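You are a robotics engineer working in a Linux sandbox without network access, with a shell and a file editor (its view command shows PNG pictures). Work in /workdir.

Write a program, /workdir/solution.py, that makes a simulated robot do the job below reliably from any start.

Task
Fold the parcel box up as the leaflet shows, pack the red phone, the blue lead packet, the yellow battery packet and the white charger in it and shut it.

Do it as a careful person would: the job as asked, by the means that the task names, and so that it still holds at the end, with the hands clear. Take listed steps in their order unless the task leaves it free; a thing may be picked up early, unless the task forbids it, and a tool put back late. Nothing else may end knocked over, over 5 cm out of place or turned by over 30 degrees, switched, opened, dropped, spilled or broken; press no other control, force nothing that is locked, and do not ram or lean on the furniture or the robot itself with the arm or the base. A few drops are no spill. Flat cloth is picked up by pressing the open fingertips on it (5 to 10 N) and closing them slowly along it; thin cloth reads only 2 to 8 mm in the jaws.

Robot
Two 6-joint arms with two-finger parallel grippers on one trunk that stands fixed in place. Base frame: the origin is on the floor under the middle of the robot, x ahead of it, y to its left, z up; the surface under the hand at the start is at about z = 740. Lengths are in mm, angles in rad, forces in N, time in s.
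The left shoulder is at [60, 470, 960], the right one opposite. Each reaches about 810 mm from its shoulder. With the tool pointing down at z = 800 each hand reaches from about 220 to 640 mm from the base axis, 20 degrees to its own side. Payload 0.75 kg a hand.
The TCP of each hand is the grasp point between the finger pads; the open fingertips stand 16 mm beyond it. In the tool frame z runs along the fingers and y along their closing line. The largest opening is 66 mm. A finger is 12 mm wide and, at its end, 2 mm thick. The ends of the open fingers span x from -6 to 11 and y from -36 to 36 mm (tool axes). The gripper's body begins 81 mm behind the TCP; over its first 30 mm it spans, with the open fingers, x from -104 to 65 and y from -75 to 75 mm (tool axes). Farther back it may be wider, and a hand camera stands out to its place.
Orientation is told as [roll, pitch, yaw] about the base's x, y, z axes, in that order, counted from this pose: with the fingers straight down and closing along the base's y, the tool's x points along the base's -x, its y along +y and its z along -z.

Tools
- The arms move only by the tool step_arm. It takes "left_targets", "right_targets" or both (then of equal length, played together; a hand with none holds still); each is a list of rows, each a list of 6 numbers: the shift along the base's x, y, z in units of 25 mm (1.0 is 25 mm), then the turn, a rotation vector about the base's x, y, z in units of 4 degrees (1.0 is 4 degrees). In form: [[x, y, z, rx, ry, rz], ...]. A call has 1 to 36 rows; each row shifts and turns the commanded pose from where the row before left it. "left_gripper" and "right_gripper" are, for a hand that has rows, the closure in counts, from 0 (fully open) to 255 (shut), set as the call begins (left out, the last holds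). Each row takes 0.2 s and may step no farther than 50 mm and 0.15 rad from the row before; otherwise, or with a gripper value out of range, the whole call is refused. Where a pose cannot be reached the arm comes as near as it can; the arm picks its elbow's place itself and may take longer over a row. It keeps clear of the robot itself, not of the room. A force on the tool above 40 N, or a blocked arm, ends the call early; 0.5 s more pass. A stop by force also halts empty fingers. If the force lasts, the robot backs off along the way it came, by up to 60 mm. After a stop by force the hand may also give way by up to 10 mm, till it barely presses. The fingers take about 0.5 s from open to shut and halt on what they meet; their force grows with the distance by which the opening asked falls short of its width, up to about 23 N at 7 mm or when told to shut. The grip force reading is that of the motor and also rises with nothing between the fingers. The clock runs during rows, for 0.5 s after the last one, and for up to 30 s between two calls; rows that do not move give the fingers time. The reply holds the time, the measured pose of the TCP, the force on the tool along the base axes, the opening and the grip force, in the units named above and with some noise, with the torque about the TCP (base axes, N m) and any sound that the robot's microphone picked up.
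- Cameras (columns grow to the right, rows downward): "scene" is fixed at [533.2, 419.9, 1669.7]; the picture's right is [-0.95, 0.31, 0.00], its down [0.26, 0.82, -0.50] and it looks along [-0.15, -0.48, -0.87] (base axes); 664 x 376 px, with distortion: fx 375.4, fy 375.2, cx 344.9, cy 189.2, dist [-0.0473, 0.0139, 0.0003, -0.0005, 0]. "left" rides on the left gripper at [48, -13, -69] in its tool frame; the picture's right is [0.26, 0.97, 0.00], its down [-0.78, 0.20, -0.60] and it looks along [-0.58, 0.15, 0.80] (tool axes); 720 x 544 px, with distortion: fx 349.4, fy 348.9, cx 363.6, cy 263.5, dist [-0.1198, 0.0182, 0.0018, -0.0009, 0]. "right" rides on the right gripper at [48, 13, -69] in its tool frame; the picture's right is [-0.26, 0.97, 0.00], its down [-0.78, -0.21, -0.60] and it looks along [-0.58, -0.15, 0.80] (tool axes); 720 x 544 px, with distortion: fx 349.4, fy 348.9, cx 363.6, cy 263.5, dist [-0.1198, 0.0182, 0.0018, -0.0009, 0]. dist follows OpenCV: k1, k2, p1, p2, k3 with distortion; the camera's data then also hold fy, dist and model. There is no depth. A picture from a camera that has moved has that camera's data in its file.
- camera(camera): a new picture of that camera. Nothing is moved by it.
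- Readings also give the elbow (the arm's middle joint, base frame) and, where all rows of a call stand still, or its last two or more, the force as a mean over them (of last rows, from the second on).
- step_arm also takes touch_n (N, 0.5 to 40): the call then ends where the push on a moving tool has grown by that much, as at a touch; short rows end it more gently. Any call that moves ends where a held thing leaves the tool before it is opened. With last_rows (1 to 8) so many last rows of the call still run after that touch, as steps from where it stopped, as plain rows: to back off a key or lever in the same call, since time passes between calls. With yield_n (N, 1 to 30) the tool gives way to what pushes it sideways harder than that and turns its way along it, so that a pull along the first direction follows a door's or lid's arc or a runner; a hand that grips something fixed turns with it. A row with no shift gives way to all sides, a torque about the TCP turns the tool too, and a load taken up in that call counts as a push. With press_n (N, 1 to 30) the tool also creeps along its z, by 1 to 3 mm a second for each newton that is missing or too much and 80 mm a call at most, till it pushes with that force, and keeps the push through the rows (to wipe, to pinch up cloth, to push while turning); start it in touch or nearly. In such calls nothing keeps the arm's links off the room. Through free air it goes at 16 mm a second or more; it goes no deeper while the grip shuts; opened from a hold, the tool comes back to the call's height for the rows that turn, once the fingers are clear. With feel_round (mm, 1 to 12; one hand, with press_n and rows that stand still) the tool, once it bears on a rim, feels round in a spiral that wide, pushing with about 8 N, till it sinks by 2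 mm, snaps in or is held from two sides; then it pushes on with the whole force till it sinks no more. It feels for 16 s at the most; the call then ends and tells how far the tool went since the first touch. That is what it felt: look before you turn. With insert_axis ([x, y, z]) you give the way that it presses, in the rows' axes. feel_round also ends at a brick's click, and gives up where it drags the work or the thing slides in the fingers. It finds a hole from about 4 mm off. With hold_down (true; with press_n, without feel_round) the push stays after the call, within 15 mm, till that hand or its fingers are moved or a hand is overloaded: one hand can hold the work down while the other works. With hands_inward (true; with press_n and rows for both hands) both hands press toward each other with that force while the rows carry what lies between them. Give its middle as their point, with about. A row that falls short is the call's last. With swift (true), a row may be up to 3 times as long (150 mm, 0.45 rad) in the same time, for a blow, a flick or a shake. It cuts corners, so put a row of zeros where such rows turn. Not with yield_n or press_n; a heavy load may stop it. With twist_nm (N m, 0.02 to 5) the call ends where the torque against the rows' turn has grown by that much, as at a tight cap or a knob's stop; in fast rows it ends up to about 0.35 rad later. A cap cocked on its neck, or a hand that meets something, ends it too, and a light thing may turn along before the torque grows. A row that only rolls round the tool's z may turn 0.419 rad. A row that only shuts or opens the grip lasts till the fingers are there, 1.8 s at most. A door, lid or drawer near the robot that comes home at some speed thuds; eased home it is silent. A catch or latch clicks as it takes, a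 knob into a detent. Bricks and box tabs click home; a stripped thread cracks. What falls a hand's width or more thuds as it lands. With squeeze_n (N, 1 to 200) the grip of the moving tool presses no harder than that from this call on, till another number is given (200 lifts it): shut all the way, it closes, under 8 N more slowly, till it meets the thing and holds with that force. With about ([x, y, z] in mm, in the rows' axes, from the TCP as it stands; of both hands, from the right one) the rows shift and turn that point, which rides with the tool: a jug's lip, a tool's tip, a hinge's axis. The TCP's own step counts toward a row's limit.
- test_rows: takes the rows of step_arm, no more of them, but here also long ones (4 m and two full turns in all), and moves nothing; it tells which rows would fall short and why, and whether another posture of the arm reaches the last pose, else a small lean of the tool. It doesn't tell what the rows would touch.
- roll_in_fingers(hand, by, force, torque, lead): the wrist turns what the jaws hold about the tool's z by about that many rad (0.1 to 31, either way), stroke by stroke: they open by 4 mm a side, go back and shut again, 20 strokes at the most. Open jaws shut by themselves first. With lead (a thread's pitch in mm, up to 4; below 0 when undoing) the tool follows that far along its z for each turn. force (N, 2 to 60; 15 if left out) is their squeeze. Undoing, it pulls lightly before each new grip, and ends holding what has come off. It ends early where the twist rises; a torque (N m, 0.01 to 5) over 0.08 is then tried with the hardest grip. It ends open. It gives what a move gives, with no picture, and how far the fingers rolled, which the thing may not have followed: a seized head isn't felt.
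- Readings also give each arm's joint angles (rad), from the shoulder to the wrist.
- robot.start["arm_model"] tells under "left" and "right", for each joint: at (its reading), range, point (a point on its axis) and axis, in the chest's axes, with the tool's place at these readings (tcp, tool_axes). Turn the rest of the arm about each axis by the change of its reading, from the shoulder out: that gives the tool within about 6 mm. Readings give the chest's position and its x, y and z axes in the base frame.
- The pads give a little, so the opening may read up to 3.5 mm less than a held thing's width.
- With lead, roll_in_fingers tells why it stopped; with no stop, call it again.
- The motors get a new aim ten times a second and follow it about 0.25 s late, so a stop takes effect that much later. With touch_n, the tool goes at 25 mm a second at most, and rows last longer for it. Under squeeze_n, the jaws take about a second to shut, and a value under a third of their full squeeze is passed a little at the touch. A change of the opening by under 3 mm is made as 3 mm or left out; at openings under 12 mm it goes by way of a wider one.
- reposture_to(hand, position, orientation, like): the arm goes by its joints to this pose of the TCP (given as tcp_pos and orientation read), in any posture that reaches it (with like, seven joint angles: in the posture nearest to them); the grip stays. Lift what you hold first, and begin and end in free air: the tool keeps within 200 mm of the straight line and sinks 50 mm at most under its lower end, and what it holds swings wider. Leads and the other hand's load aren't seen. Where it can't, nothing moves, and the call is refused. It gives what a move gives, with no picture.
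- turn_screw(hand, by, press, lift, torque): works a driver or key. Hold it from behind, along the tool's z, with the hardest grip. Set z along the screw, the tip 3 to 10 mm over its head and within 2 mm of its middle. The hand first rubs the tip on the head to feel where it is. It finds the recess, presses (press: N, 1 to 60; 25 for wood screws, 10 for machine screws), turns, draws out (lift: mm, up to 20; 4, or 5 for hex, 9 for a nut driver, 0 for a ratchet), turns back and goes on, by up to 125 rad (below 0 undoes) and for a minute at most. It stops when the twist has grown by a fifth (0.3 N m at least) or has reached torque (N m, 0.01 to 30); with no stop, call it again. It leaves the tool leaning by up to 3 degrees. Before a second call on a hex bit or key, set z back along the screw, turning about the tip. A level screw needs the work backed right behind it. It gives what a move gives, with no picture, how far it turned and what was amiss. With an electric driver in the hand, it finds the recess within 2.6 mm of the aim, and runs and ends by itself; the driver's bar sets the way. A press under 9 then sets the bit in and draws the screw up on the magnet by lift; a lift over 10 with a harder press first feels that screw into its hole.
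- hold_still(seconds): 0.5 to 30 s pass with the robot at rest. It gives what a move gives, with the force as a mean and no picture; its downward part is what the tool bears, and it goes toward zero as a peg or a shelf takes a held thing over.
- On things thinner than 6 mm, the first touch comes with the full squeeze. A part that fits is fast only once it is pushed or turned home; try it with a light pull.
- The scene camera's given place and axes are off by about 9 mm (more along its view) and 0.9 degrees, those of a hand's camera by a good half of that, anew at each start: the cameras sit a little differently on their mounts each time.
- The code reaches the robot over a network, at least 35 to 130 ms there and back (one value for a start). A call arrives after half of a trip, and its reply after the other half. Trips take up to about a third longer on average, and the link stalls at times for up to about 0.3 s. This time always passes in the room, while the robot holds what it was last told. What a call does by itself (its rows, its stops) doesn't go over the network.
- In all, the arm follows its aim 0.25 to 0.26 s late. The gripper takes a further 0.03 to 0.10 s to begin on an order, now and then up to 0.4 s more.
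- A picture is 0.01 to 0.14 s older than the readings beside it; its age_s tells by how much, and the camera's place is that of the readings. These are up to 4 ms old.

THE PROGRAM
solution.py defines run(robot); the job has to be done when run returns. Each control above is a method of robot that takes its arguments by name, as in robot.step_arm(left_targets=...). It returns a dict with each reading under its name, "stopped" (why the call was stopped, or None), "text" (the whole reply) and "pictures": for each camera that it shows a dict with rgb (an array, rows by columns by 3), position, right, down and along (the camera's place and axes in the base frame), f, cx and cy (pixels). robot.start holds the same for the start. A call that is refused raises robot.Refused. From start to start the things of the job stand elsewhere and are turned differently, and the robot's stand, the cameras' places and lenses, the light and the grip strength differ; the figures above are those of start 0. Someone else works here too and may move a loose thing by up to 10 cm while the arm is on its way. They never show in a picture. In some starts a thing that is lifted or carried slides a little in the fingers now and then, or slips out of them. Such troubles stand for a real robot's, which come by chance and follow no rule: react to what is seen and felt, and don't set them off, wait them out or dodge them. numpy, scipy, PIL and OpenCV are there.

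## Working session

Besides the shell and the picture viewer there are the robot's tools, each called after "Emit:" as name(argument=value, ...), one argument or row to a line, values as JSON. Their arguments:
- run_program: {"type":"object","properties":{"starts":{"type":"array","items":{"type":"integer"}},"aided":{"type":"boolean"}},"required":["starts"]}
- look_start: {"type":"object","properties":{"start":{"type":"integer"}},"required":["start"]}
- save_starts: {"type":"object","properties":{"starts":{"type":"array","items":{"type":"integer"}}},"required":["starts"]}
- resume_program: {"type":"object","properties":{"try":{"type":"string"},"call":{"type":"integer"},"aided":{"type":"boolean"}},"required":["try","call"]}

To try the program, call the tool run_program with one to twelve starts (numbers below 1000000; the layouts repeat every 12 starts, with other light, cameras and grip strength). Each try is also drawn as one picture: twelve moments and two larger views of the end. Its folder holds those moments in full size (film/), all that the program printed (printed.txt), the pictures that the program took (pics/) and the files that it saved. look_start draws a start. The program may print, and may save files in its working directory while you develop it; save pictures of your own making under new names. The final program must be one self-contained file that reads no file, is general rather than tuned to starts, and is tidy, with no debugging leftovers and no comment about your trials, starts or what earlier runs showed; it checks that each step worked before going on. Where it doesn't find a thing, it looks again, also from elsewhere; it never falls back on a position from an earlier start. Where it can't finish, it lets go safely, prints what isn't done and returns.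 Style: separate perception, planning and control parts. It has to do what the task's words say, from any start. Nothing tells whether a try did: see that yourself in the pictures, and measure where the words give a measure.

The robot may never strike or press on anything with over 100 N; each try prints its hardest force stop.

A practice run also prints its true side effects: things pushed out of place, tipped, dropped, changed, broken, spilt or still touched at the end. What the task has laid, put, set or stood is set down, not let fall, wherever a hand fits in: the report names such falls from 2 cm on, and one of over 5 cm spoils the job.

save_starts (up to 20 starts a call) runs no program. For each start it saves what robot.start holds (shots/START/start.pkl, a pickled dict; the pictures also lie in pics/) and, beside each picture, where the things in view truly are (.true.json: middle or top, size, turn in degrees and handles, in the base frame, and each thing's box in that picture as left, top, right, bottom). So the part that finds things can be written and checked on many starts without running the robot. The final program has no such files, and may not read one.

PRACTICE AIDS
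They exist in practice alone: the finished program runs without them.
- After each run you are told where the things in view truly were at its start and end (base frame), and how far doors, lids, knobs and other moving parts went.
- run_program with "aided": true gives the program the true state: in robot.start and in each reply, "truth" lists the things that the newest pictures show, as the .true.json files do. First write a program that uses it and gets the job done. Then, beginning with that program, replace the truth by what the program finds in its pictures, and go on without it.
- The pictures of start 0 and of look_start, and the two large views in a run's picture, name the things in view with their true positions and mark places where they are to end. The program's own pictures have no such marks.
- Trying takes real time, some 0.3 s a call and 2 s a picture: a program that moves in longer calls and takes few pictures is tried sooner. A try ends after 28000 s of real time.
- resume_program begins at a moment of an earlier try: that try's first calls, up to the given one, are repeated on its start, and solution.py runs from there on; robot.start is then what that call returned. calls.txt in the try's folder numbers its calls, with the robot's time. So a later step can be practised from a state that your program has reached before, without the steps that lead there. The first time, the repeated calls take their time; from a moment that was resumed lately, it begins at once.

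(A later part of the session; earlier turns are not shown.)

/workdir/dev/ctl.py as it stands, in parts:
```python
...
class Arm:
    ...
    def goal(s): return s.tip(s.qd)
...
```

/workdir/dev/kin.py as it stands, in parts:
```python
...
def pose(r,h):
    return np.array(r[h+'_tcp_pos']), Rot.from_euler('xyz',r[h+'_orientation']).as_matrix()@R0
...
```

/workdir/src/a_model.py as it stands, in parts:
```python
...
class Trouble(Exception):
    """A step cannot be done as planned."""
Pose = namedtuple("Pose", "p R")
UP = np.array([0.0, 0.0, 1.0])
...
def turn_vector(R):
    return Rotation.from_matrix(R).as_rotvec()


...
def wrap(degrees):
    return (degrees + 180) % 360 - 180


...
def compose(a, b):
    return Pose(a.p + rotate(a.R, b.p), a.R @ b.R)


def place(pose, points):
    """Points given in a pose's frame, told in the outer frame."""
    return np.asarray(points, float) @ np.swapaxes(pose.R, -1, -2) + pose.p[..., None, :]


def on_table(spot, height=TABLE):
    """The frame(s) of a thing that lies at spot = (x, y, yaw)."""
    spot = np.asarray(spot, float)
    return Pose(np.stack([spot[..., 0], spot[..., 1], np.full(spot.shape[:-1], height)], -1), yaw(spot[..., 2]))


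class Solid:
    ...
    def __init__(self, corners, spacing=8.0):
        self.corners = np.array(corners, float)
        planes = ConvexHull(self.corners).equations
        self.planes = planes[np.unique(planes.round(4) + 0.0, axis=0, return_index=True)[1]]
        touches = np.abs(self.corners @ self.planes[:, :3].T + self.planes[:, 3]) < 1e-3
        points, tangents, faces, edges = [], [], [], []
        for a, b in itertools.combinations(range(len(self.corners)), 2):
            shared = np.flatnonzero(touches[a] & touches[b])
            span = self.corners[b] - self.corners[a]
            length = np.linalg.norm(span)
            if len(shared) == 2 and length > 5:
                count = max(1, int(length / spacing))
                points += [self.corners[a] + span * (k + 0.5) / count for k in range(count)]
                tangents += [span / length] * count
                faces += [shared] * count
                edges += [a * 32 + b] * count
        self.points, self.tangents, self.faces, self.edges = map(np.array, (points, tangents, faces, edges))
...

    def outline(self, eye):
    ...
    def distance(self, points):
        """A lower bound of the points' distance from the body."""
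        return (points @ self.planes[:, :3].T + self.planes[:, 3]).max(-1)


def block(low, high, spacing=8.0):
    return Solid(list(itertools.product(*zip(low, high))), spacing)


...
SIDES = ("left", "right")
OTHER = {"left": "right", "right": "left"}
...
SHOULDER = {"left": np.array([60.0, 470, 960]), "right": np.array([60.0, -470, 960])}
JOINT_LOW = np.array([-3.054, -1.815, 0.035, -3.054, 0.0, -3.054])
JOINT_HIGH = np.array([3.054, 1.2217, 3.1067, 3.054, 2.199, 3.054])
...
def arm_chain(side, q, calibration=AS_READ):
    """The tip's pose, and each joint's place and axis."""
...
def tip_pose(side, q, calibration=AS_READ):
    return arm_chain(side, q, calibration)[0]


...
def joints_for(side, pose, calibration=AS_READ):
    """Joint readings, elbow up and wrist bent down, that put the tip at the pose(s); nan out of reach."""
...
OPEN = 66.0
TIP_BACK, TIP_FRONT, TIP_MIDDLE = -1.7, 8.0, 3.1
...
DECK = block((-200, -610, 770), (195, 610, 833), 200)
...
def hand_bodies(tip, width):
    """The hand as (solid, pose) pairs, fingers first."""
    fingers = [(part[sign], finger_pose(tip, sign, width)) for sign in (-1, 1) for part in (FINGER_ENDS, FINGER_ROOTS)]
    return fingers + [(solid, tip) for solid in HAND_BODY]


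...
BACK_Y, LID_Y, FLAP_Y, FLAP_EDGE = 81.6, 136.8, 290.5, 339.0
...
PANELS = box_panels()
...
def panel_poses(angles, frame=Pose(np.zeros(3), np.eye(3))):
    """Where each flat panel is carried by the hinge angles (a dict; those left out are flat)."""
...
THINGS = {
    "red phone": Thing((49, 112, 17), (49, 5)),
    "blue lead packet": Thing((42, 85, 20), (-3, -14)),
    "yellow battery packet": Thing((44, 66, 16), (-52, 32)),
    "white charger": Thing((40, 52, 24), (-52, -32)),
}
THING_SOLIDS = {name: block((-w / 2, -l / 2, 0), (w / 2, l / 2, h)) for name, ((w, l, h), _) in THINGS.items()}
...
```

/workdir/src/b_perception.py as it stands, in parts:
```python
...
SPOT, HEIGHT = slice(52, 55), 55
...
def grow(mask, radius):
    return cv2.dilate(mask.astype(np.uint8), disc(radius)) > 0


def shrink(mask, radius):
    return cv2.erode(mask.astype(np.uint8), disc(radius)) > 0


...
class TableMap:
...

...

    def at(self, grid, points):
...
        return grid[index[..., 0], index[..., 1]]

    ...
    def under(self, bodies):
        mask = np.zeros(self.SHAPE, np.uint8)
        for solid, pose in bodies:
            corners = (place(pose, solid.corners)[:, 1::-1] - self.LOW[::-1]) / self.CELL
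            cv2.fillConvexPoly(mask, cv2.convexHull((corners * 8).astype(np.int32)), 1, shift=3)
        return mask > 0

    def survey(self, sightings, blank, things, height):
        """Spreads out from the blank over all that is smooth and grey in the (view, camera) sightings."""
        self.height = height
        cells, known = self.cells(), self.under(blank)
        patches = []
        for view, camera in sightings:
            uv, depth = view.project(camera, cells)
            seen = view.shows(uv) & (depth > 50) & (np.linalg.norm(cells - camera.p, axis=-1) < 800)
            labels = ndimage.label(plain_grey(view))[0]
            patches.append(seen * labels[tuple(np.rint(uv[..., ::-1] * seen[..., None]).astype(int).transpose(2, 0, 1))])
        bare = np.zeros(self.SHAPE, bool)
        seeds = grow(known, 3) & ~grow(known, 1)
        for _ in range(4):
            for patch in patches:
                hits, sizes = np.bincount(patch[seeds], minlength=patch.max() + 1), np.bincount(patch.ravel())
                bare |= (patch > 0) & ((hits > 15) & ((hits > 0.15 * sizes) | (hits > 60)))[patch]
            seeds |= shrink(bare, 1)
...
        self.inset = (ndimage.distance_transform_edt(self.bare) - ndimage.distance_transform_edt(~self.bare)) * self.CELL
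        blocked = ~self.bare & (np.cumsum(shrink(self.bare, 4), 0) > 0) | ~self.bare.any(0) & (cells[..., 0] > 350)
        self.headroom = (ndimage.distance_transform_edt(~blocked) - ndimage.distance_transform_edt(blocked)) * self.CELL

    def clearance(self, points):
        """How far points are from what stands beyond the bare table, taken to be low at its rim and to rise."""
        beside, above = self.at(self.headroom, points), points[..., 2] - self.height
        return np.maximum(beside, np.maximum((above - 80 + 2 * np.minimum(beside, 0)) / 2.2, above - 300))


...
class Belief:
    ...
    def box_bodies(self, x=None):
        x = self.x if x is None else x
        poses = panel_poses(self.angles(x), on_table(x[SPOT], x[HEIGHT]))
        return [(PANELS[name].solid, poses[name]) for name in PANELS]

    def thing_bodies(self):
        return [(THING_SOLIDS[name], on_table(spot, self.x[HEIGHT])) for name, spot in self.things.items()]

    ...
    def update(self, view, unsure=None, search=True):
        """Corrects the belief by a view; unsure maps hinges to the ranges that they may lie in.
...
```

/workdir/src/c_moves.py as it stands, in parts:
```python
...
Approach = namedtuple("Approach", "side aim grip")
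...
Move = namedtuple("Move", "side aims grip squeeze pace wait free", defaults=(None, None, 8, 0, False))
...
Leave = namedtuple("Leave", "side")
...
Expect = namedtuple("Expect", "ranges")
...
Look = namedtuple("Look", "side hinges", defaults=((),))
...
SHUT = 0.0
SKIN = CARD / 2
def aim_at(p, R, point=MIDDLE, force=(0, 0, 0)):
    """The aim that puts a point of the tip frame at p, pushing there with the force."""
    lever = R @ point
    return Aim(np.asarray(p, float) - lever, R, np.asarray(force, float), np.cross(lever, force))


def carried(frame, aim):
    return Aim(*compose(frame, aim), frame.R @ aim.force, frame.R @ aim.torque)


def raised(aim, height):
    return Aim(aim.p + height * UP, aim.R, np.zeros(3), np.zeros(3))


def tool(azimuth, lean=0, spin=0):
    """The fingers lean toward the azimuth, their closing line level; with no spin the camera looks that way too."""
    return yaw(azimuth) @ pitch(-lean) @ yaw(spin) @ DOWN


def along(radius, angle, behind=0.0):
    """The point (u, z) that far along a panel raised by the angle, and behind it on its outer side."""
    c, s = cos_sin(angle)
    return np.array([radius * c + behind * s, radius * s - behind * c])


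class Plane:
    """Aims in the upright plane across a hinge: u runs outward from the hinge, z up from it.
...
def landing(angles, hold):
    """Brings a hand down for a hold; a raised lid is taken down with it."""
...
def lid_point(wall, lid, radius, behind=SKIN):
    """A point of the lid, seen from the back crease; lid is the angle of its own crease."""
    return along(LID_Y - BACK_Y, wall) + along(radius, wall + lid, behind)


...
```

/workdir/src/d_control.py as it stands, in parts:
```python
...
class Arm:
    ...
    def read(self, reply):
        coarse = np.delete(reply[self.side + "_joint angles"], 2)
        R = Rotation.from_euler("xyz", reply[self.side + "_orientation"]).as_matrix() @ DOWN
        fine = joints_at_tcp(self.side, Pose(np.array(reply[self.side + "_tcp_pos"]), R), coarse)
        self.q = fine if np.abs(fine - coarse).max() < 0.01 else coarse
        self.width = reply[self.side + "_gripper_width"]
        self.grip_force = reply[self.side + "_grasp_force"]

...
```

```bash
cd /workdir; tail -5 src/c_moves.py
cat >> src/c_moves.py <<'EOF'


def flap_point(wall, lid, flap, radius, behind=SKIN):
    return lid_point(wall, lid, FLAP_Y - LID_Y, 0) + along(radius, wall + lid + flap, behind)


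def lift_lid(angles, side, flip):
    """Takes the flat lid up by its flap; let go from above, it stays high enough for a finger to get under it."""
    plane = Plane(side, (0, BACK_Y), 90, flip)

    def at(wall, lid, flap, radius=32):
        return plane.aim(flap_point(wall, lid, flap, radius, 0), wall + lid + flap - 90, 0)

    now = np.array([angles["back wall"], angles["lid"], angles["flap"]])
    top = np.array([36, 15, now[2] - 8])
    yield Approach(side, at(*now, 85), 44)
    now = np.array([angles["back wall"], angles["lid"], angles["flap"]])
    yield Move(side, [at(*now, 60), at(*now)], free=True)
    yield Move(side, [at(*now)], SHUT, wait=1)
    yield Move(side, [at(*(now + share * (top - now))) for share in np.linspace(0.2, 1, 5)], wait=2)
    yield Move(side, [at(*top), at(*top), at(*top, 70), at(*top, 110)], OPEN, pace=12, free=True)
    yield Expect({"back wall": (0, 18, 50), "lid": (0, 13, 36), "flap": (20, now[2], 90)})
    yield Look(side, ["back wall", "lid"])


def shut_lid(angles, side, flip, back_flip):
    """One hand brings the lid forward and backs the box; the other takes the lid's corner and tucks the flap in."""
    backer = OTHER[side]
    back, front = Plane(backer, (0, BACK_Y), 90, back_flip), Plane(side, (0, BACK_Y), 90, flip)

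    def before_box(y, z):
        return aim_at((0, y, z), tool(90, 62), (TIP_BACK, 0, 0))

    def behind_lid(wall, lid, radius, roll, gap=SKIN):
        return back.aim(lid_point(wall, lid, radius, gap), roll, -OPEN / 2 - 2)

    def astride(lid, flap, on_lid, on_flap, rise=0):
        upper, lower = lid_point(90, lid, FLAP_Y - LID_Y - on_lid), flap_point(90, lid, flap, on_flap)
        span = upper - lower
        return front.aim((upper + lower) / 2 + (0, rise), np.degrees(np.arctan2(span[1], span[0])), 0), np.hypot(*span)

    def on_lid(lid, roll, width, force=0):
        return front.aim(lid_point(90, lid, 125), roll, width / 2, (0, -force))

    yield Approach(side, before_box(-135, 85), 30)
    yield Move(side, [before_box(-110, 42), before_box(-84, 40)], free=True)
    wall, lid = angles["back wall"], angles["lid"]
    if wall + lid < 65:
        radius = np.interp(wall + lid, (20, 50), (135, 110))
        outside = back.aim(lid_point(wall, lid, radius, 12) + (75, 15), -62, -OPEN / 2 - 2)
        yield Approach(backer, outside, OPEN)
        yield Move(backer, [behind_lid(wall, lid, radius, -62, 12), behind_lid(wall, lid, radius, -62)], pace=10)
        yield Move(backer, [behind_lid(wall + share * (60 - wall), lid + share * (18 - lid), radius - 20 * share, -62)
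                            for share in (0.33, 0.66, 1)], pace=10)
    else:
        yield Approach(backer, behind_lid(wall, lid, 70, -46, 40), OPEN)
        yield Move(backer, [behind_lid(wall, lid, 60, -46, 8)], pace=10)
    yield Move(backer, [behind_lid(*pose, -46) for pose in ((75, 22, 70), (90, 30, 50), (90, 45, 50), (90, 60, 50))], wait=1)
    yield Expect({"back wall": (90, 90, 90), "lid": (34, 52, 70), "flap": (20, angles["flap"], 90)})
    yield Move(side, [before_box(-135, 45), before_box(-165, 110)], pace=14, free=True)
    yield Look(side, ["lid", "flap"])
    yield Approach(side, astride(angles["lid"], angles["flap"], 32, 38, 40)[0], OPEN)
    lid, flap = angles["lid"], angles["flap"]
    yield Move(side, [astride(lid, flap, 32, 38, 5)[0]], free=True)
    tuck = [((lid + 60) / 2, (flap + 74) / 2, 32, 37), (59, 80, 33, 36), (61, 95, 34, 35), (63, 110, 35, 33),
            (69, 110, 35, 31), (73, 107, 35, 29), (78, 101, 35, 24)]
    for stage in tuck:
        aim, width = astride(*stage)
        yield Move(side, [aim], width, pace=5, wait=0.2)
    yield Move(side, [on_lid(80, 8, 42)])
    yield Move(side, [on_lid(81, 8, OPEN)], OPEN, wait=0.4)
    yield Move(side, [on_lid(90, 5, OPEN), on_lid(90, 5, OPEN, 8)], pace=4, wait=4)
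    yield Expect({"back wall": (90, 90, 90), "lid": (92, 92, 92), "flap": (87, 87, 87)})
    yield Move(backer, [behind_lid(70, 50, 80, -46, 20), behind_lid(50, 50, 120, -35, 40)], pace=10, free=True)
    yield Move(side, [on_lid(90, 5, OPEN), raised(on_lid(90, 5, OPEN), 110)], pace=12, free=True)
    yield Leave(backer)
    yield Expect({"back wall": (60, 89, 92), "lid": (30, 93, 100)})
    yield Look(side, ["back wall", "lid"])


# ---- things: these scripts are told in the frame of the place where the thing lies or is to lie ----

Grasp = namedtuple("Grasp", "side azimuth lean spin")
CARRY = 75.0


def grasp_aim(name, grasp, rise=0.0, force=0.0):
    point = (0, 0, THINGS[name].size[2] / 2 - 2 + rise)
    return aim_at(point, tool(grasp.azimuth, grasp.lean, grasp.spin), force=(0, 0, -force))


def take_up(name, grasp):
    opening = min(THINGS[name].size[0] + 18, OPEN)
    yield Move(grasp.side, [grasp_aim(name, grasp, 30)], opening, pace=14, free=True)
    yield Move(grasp.side, [grasp_aim(name, grasp)], pace=6)
    yield Move(grasp.side, [grasp_aim(name, grasp)], SHUT, 200, wait=0.8)
    yield Move(grasp.side, [grasp_aim(name, grasp, CARRY)], pace=10)


def set_down(name, grasp):
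    yield Move(grasp.side, [grasp_aim(name, grasp, CARRY), grasp_aim(name, grasp, 28)], pace=10)
    yield Move(grasp.side, [grasp_aim(name, grasp), grasp_aim(name, grasp, 0, 3)], pace=4)
    yield Move(grasp.side, [grasp_aim(name, grasp)], THINGS[name].size[0] + 4, wait=0.4)
    yield Move(grasp.side, [grasp_aim(name, grasp, 110)], pace=10, free=True)
EOF
cat > src/c_plans.py <<'EOF'


# ======================================================================================
# Planning: where the box has to lie for a fold, which hands do it, and how they get there
# ======================================================================================

WORLD = Pose(np.zeros(3), np.eye(3))
FOREARM = block((-25, -25, 0), (25, 25, 300), 25)
SPOTS = np.array(list(itertools.product(range(260, 561, 15), range(-280, 221, 20), range(100, 261, 10))), float)
EASE = 22.0

Step = namedtuple("Step", "name done options")
Rehearsal = namedtuple("Rehearsal", "script postures shapes gap angles")


def gap(first, second):
    """About the least distance between two lists of (solid, pose) bodies; below zero where they overlap."""
    least = np.inf
    for bodies, others in ((first, second), (second, first)):
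        points = np.concatenate([place(pose, solid.probes) for solid, pose in bodies])
        least = min(least, *(solid.distance((points - pose.p) @ pose.R).min() for solid, pose in others))
    return least


def corners_of(bodies):
    return np.concatenate([place(pose, solid.corners) for solid, pose in bodies])


def box_shape(angles, frame=WORLD):
    return [(PANELS[name].solid, pose) for name, pose in panel_poses(angles, frame).items()]


def panel_grid(solid):
    low, high = solid.corners.min(0), solid.corners.max(0)
    axes = [np.linspace(low[k], high[k], int((high[k] - low[k]) / 34) + 2) for k in (0, 1)]
    points = np.array(list(itertools.product(*axes, [SKIN])))
    return np.concatenate([points[solid.distance(points) < 0.1], solid.corners[solid.corners[:, 2] > 0]])


PANEL_GRIDS = {name: panel_grid(part.solid) for name, part in PANELS.items()}


def box_points(angles):
    return np.concatenate([place(pose, PANEL_GRIDS[name]) for name, pose in panel_poses(angles).items()])


def unfolded(script, angles):
    """A script's actions with each hold spelt out."""
    for action in script:
        if isinstance(action, Hold):
            yield from landing(angles, action)
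        else:
            yield action


def rehearse(script, angles):
    """Runs through a script in the mind: the hands' postures, the box's shapes, and how near the hands come."""
    angles, postures, now, least = dict(angles), [], {}, np.inf
    widths, shapes = dict.fromkeys(SIDES, OPEN), [box_points(angles)]
    for action in unfolded(script(angles), angles):
        if isinstance(action, Expect):
            angles.update({name: span[1] for name, span in action.ranges.items()})
            shapes.append(box_points(angles))
        elif isinstance(action, Leave):
            now.pop(action.side, None)
        elif not isinstance(action, Look):
            side = action.side
            if getattr(action, "grip", None) is not None and not getattr(action, "squeeze", None):
                widths[side] = action.grip
            for aim in action.aims if isinstance(action, Move) else [action.aim]:
                now[side] = hand_bodies(aim, widths[side])
                if not any(other == side and np.abs(aim.p - old.p).max() < 12 and np.abs(aim.R - old.R).max() < 0.15
                           and (old.force[2] < -5) == (aim.force[2] < -5) for other, old, _ in postures):
                    postures.append((side, aim, widths[side]))
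                    if len(now) == 2:
                        least = min(least, gap(*now.values()))
    shape = np.concatenate(shapes)
    return Rehearsal(script, postures, shape[np.unique((shape / 15).round(), axis=0, return_index=True)[1]], least, angles)


def joint_ease(q):
    """How far, as a length at the hand, the joints are from their limits and from a stretched arm."""
    stretch = 606 * (1 - np.cos((q[..., 2] - 0.196) / 2)) - 7
    limits = 150 * (np.minimum(q - JOINT_LOW - [0, 0, 0, 0, 0.1, 0], JOINT_HIGH - q).min(-1) - 0.04)
    return np.nan_to_num(np.minimum(stretch, limits), nan=-99)


class Planner:
    """Judges work at many spots at once. Ease is the least room left anywhere, in mm: work needs more than zero."""

    def __init__(self, belief):
        self.belief, self.table = belief, belief.table

    def frames(self, spots):
        return on_table(spots, self.belief.x[HEIGHT])

    def room(self, points):
        """The least distance of each set of points from the robot's deck and from what stands round the table."""
        deck = np.maximum(points[..., 0] - DECK.corners[:, 0].max(), np.abs(points[..., 2] - 801) - 32)
        return np.minimum(deck - 4, self.table.clearance(points) - 12).min(-1)

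    def thing_map(self):
        """For each cell of the table, as bits, the things that lie on it or close by."""
        bits = np.zeros(self.table.SHAPE, np.uint8)
        for name, body in zip(self.belief.things, self.belief.thing_bodies()):
            bits[grow(self.table.under([body]), 2)] |= 1 << list(THINGS).index(name)
        return bits

    def things_met(self, bits, points):
        low = points[..., 2] < self.belief.x[HEIGHT] + 36
        return np.bitwise_or.reduce(self.table.at(bits, points) * low, -1)

    def judge_hand(self, side, aim, width, frames, bits):
        tips = compose(frames, aim)
        ease = joint_ease(joints_for(side, tips, self.belief.calibration(side)))
        met, fit = np.zeros(len(ease), np.uint8), ease > -20
        points = place(Pose(frames.p[fit], frames.R[fit]), corners_of(hand_bodies(aim, width)))
        ease[fit], met[fit] = np.minimum(ease[fit], self.room(points)), self.things_met(bits, points)
        if aim.force[2] < -5:
            ease = np.minimum(ease, self.table.at(self.table.inset, tips.p) - 15)
        return ease, met

    def judge_box(self, shape, frames, bits):
        points = place(frames, shape)
        support = self.table.at(self.table.inset, place(frames, PANELS["base"].solid.corners)).min(-1) + 45
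        return np.minimum(self.room(points), support), self.things_met(bits, points)

    def judge(self, postures, shape, spots, bits):
        """The ease at each spot, and the things in the way there."""
        ease, met = np.full(len(spots), EASE), np.zeros(len(spots), np.uint8)
        for posture in [*postures, None][:len(postures) + (shape is not None)]:
            live = ease > -20
            frames = self.frames(spots[live])
            part, more = self.judge_hand(*posture, frames, bits) if posture else self.judge_box(shape, frames, bits)
            ease[live], met[live] = np.minimum(ease[live], part), met[live] | more
        return ease, met

    def judge_options(self, rehearsals, spots, bits):
        """For each spot the best of a step's options: its number, its ease and the things in its way."""
        ease, met = zip(*(self.judge(option.postures, option.shapes, spots, bits) for option in rehearsals))
        ease = np.minimum(ease, np.array([option.gap for option in rehearsals])[:, None] + 4)
        best = (ease - 6 * np.bitwise_count(met)).argmax(0)
        return best, ease[best, np.arange(len(spots))], np.array(met)[best, np.arange(len(spots))]

    def rehearse_step(self, step, angles):
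        rehearsals = sorted((rehearse(script, angles) for script in step.options), key=lambda option: -min(option.gap, 25))
        return [option for option in rehearsals if option.gap > min(6, rehearsals[0].gap - 3)]

    def work_spot(self, steps, content=6.0):
        """Where the box is to lie for these steps (None: where it is), the first one's script, and the things in the way."""
        angles, rehearsed, bits = self.belief.angles(), [], self.thing_map()
        for step in steps:
            rehearsed.append(self.rehearse_step(step, angles))
            angles = rehearsed[-1][0].angles
        here = self.belief.spot
        options, ease, met = zip(*(self.judge_options(rehearsals, here[None], bits) for rehearsals in rehearsed))
        stay = None, rehearsed[0][options[0][0]].script, met[0][0]
        if min(ease)[0] >= content and not met[0][0]:
            return stay
        spots = np.concatenate([here[None], SPOTS])
        least, blocked = np.full(len(spots), EASE), np.zeros(len(spots), np.uint8)
        for count, rehearsals in enumerate(rehearsed):
            _, ease, met = self.judge_options(rehearsals, spots, bits)
            ease = np.minimum(ease, least)
            if count and ease.max() < 5:
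                break
            keep = ease > min(0, ease.max() - 1)
            keep[0] = True
            spots, least, blocked = spots[keep], ease[keep], (blocked | met)[keep]
        way = np.hypot(*(spots - here)[:, :2].T) + 2 * np.abs(wrap(spots[:, 2] - here[2]))
        best = (least - 3 * np.bitwise_count(blocked) - 0.015 * way - 3 * (way > 0)).argmax()
        if least[best] < 0:
            raise Trouble(f"there is no place on the table at which both hands can {steps[0].name}")
        return stay if best == 0 else (spots[best], None, blocked[best])

    def drag(self, goal, holds):
        """A hold for dragging the box toward the goal: the hold, the spots on the way, and the things in it."""
        start, bits, angles = self.belief.spot, self.thing_map(), self.belief.angles()
        change = np.r_[(goal - start)[:2], wrap(goal[2] - start[2])]
        share = np.linspace(0, 1, int(np.abs(change * [1, 1, 3]).max() / 12) + 3)[:, None]
        best = None
        for early in (0, 1, -1):
            way = start + change * (share + early * share * (1 - share) * [1, 1, -1])
            for hold in holds:
                def script(angles, hold=hold):
                    yield hold

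                option = rehearse(script, angles)
                side, aim, width = option.postures[-1]
                standing = [body for body in box_shape(option.angles) if corners_of([body])[:, 2].max() > 12]
                if standing and gap(hand_bodies(aim, width), standing) < 5:
                    continue
                first = self.judge(option.postures, None, way[:1], bits)[0][0]
                ease, met = self.judge(option.postures[-1:], None, way, bits)
                room, touched = self.judge_box(box_points(option.angles), self.frames(way), bits)
                ease = np.minimum.accumulate(np.minimum(np.minimum(ease, first), room - min(room[0] - 4, 0)))
                count = (ease > 1).sum()
                if count > 2:
                    met = np.bitwise_or.reduce((met | touched & ~touched[0])[:count])
                    merit = 60 * count / len(way) + min(ease[count - 1], 15) - 8 * np.bitwise_count(met) - abs(early) - hold.lean / 15
                    if best is None or merit > best[0]:
                        best = merit, hold, way[:count], met
        if best is None:
            raise Trouble("no hand can drag the box")
        return best[1:]

    def grasps(self, name, spot):
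        """The ways to take a thing at a spot, with their ease, the best first."""
        others = [body for other, body in zip(self.belief.things, self.belief.thing_bodies()) if other != name]
        frames, found = self.frames(np.array([spot])), []
        for grasp in itertools.starmap(Grasp, itertools.product(SIDES, (90, -90), (0, 8, 15, 22, 30), (0, 180))):
            aims = [grasp_aim(name, grasp, rise) for rise in (0, CARRY)]
            width = min(THINGS[name].size[0] + 18, OPEN)
            ease = self.judge([(grasp.side, aim, width) for aim in aims], None, np.array([spot]), self.thing_map())[0][0]
            if ease > 0:
                hand = hand_bodies(carried(Pose(frames.p[0], frames.R[0]), aims[0]), width)
                ease = min(ease, gap(hand, others + self.belief.box_bodies()) + 6)
            if ease > 0:
                found.append((grasp, ease))
        return sorted(found, key=lambda item: -item[1])

    def free_spot(self, name, grasp, avoid):
        """A place on the table for a thing, clear of the other things and of the points to avoid."""
        taken = ~self.table.bare | (self.thing_map() & ~np.uint8(1 << list(THINGS).index(name)) > 0)
        taken[tuple(self.table.index(avoid).T)] = True
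        room = ndimage.distance_transform_edt(~grow(taken, 3)) * self.table.CELL
        here = self.belief.things[name]
        spots = np.array(list(itertools.product(range(240, 700, 20), range(-500, 501, 20), range(0, 360, 30))), float)
        spots = spots[self.table.at(room, spots) > THINGS[name].size[0] / 2 + 10]
        free = self.table.at(room, place(self.frames(spots), THING_SOLIDS[name].probes)).min(-1)
        postures = [(grasp.side, grasp_aim(name, grasp, rise), OPEN) for rise in (0, 110)]
        ease = np.minimum(self.judge(postures, None, spots, self.thing_map())[0], free - 5)
        best = (ease - 0.02 * np.hypot(*(spots - here)[:, :2].T) - 0.01 * np.abs(wrap(spots[:, 2] - here[2]))).argmax()
        if ease[best] <= 0:
            raise Trouble(f"there is no free place for the {name}")
        return spots[best]

    def arm_bodies(self, side, q, width):
        tip, places, _ = arm_chain(side, q, self.belief.calibration(side))
        z = (places[4] - places[2]) / np.linalg.norm(places[4] - places[2])
        x = np.cross(UP, z) / np.linalg.norm(np.cross(UP, z))
        return hand_bodies(tip, width) + [(FOREARM, Pose(places[2], np.c_[x, np.cross(z, x), z]))]

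    def clearances(self, side, q, width, other, load=None):
        """How clear an arm is of the other one, of the box and the things, of the table and of the room."""
        bodies = self.arm_bodies(side, q, width)
        if load:
            bodies.append((load[0], compose(bodies[-2][1], load[1])))
        points = np.concatenate([place(pose, solid.probes) for solid, pose in bodies])
        return np.array([gap(bodies, other), gap(bodies, self.belief.box_bodies() + self.belief.thing_bodies()),
                         points[:, 2].min() - self.belief.x[HEIGHT], self.room(points)])

    def route(self, side, start, goal, width, other, load=None):
        """Joint postures that lead from start to goal through free air; load is a held (solid, pose in the tip frame)."""
        calibration = self.belief.calibration(side)

        def above(q, height):
            tip = tip_pose(side, q, calibration)
            home = np.r_[(SHOULDER[side] - tip.p)[:2], 0]
            lifted = [joints_for(side, Pose(tip.p + height * UP + pull * home, tip.R), calibration) for pull in (0, 0.08, 0.16)]
            return next(([q] for q in lifted if joint_ease(q) > -5), [])

        def clear(q):
            return self.clearances(side, q, width, other, load)

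        wanted = np.minimum(np.minimum(clear(start), clear(goal)) - 2, (25, 18, 25, 10))
        ways = [[], *([*above(start, a), *above(goal, b)] for a, b in ((50, 50), (120, 120), (190, 190))),
                *([*above(start, a), PARK, *above(goal, b)] for a, b in ((60, 60), (130, 130), (200, 200), (20, 130), (130, 20)))]
        best = -np.inf, None
        for way in ways:
            postures, lack = [], np.inf
            for a, b in itertools.pairwise([start, *way, goal]):
                tips = tip_pose(side, a), tip_pose(side, b)
                count = int(max(np.abs(b - a).max() / 0.1, np.linalg.norm(tips[1].p - tips[0].p) / 26,
                                np.linalg.norm(turn_vector(tips[1].R @ tips[0].R.T)) / 0.095)) + 1
                postures += [a + (b - a) * (k + 1) / count for k in range(count)]
            for q in postures[:-1]:
                lack = min(lack, (clear(q) - wanted).min())
                if lack < min(best[0], 0):
                    break
            if lack >= 0:
                return postures
            best = max(best, (lack, postures), key=lambda result: result[0])
        if best[0] < -12:
            raise Trouble(f"the {side} hand finds no free way")
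        return best[1]

    def viewpoints(self, side, target, width, other):
        """Postures from which a hand's camera sees the target between its fingers."""
        for azimuth, lean, height in itertools.product(range(0, 360, 45), (0, 20), (170, 240)):
            R = tool(azimuth, lean)
            q = joints_for(side, Pose(target - R @ (-25 - 0.25 * height, 0, height), R), self.belief.calibration(side))
            if joint_ease(q) > 3 and self.clearances(side, q, width, other).min() > 25:
                yield q


# A posture, the same for both arms, that is high and close to the arm's own shoulder.
PARK = np.array([0.3, -0.55, 1.85, 0.0, 1.45, 0.0])
EOF
python3 - <<'EOF'
s=open('/workdir/src/a_model.py').read()
s=s.replace('''(points, tangents, faces, edges))
''','''(points, tangents, faces, edges))
        self.probes = np.concatenate([self.corners, self.points[::max(1, round(16 / spacing))]])
''')
open('/workdir/src/a_model.py','w').write(s)
s=open('/workdir/src/b_perception.py').read()
s=s.replace('''    def at(self, grid, points):
        index = np.clip(np.rint((points[..., :2] - self.LOW) / self.CELL), 0, np.array(self.SHAPE) - 1).astype(int)
''','''    def index(self, points):
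        return np.clip(np.rint((points[..., :2] - self.LOW) / self.CELL), 0, np.array(self.SHAPE) - 1).astype(int)

    def at(self, grid, points):
        index = self.index(points)
''')
s=s.replace('''        bare = shrink(grow(bare | known | grow(self.under(things), 2), 3), 3)
        islands = ndimage.label(bare)[0]
        self.bare = islands == np.bincount(islands[known]).argmax()
''','''        filled = shrink(grow(bare | known | grow(self.under(things), 2), 3), 3)
        islands = ndimage.label(filled)[0]
        island = islands == np.bincount(islands[known]).argmax()
        hull = cv2.convexHull(np.argwhere(island & bare)[:, ::-1].astype(np.int32))
        self.bare = island & (cv2.fillConvexPoly(np.zeros(self.SHAPE, np.uint8), hull, 1) > 0)
''')
open('/workdir/src/b_perception.py','w').write(s)
EOF
python3 -c "
exec(open('/workdir/dev/lib.py').read())
print(np.__version__)
for s in SIDES: t=tip_pose(s,PARK); print(t.p,t.R[:,2].round(2),joint_ease(PARK))"
```

```text
    rise = [at_edge(start, depth, 3), *(at_edge(angle, 9, 3) for angle in (22, 35, 50) if angle > start + 3)]
    yield Move(side, rise + [at(along(37, angle, SKIN), 2) for angle in (65, 80, 95, 108)], pace=7, wait=4)
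    yield Move(side, [at((8, 40)), at((22, 62)), at((40, 110))], pace=12, free=True)
    yield Expect({"flap": (10, 60, 90)})
    yield Look(side, ["flap"])
2.3.5
[ 313.5  391.6 1127.6] [ 0.4 -0.1 -0.9] 106.34999999999998
[ 313.5 -391.6 1127.6] [ 0.4  0.1 -0.9] 106.34999999999998
```

```bash
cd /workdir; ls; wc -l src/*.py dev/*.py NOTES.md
```

```text
NOTES.md
dev
pics
runs
shots
solution.py
src
start0
w
   312 src/a_model.py
   622 src/b_perception.py
   428 src/c_moves.py
   298 src/c_plans.py
    88 src/d_control.py
    21 dev/cam.py
    23 dev/clear.py
    21 dev/close_ok.py
   415 dev/ctl.py
    19 dev/dry.py
    29 dev/exp_survey.py
    58 dev/flatfit.py
    45 dev/kin.py
    36 dev/lib.py
    12 dev/sheet.py
    55 NOTES.md
  2482 total
```

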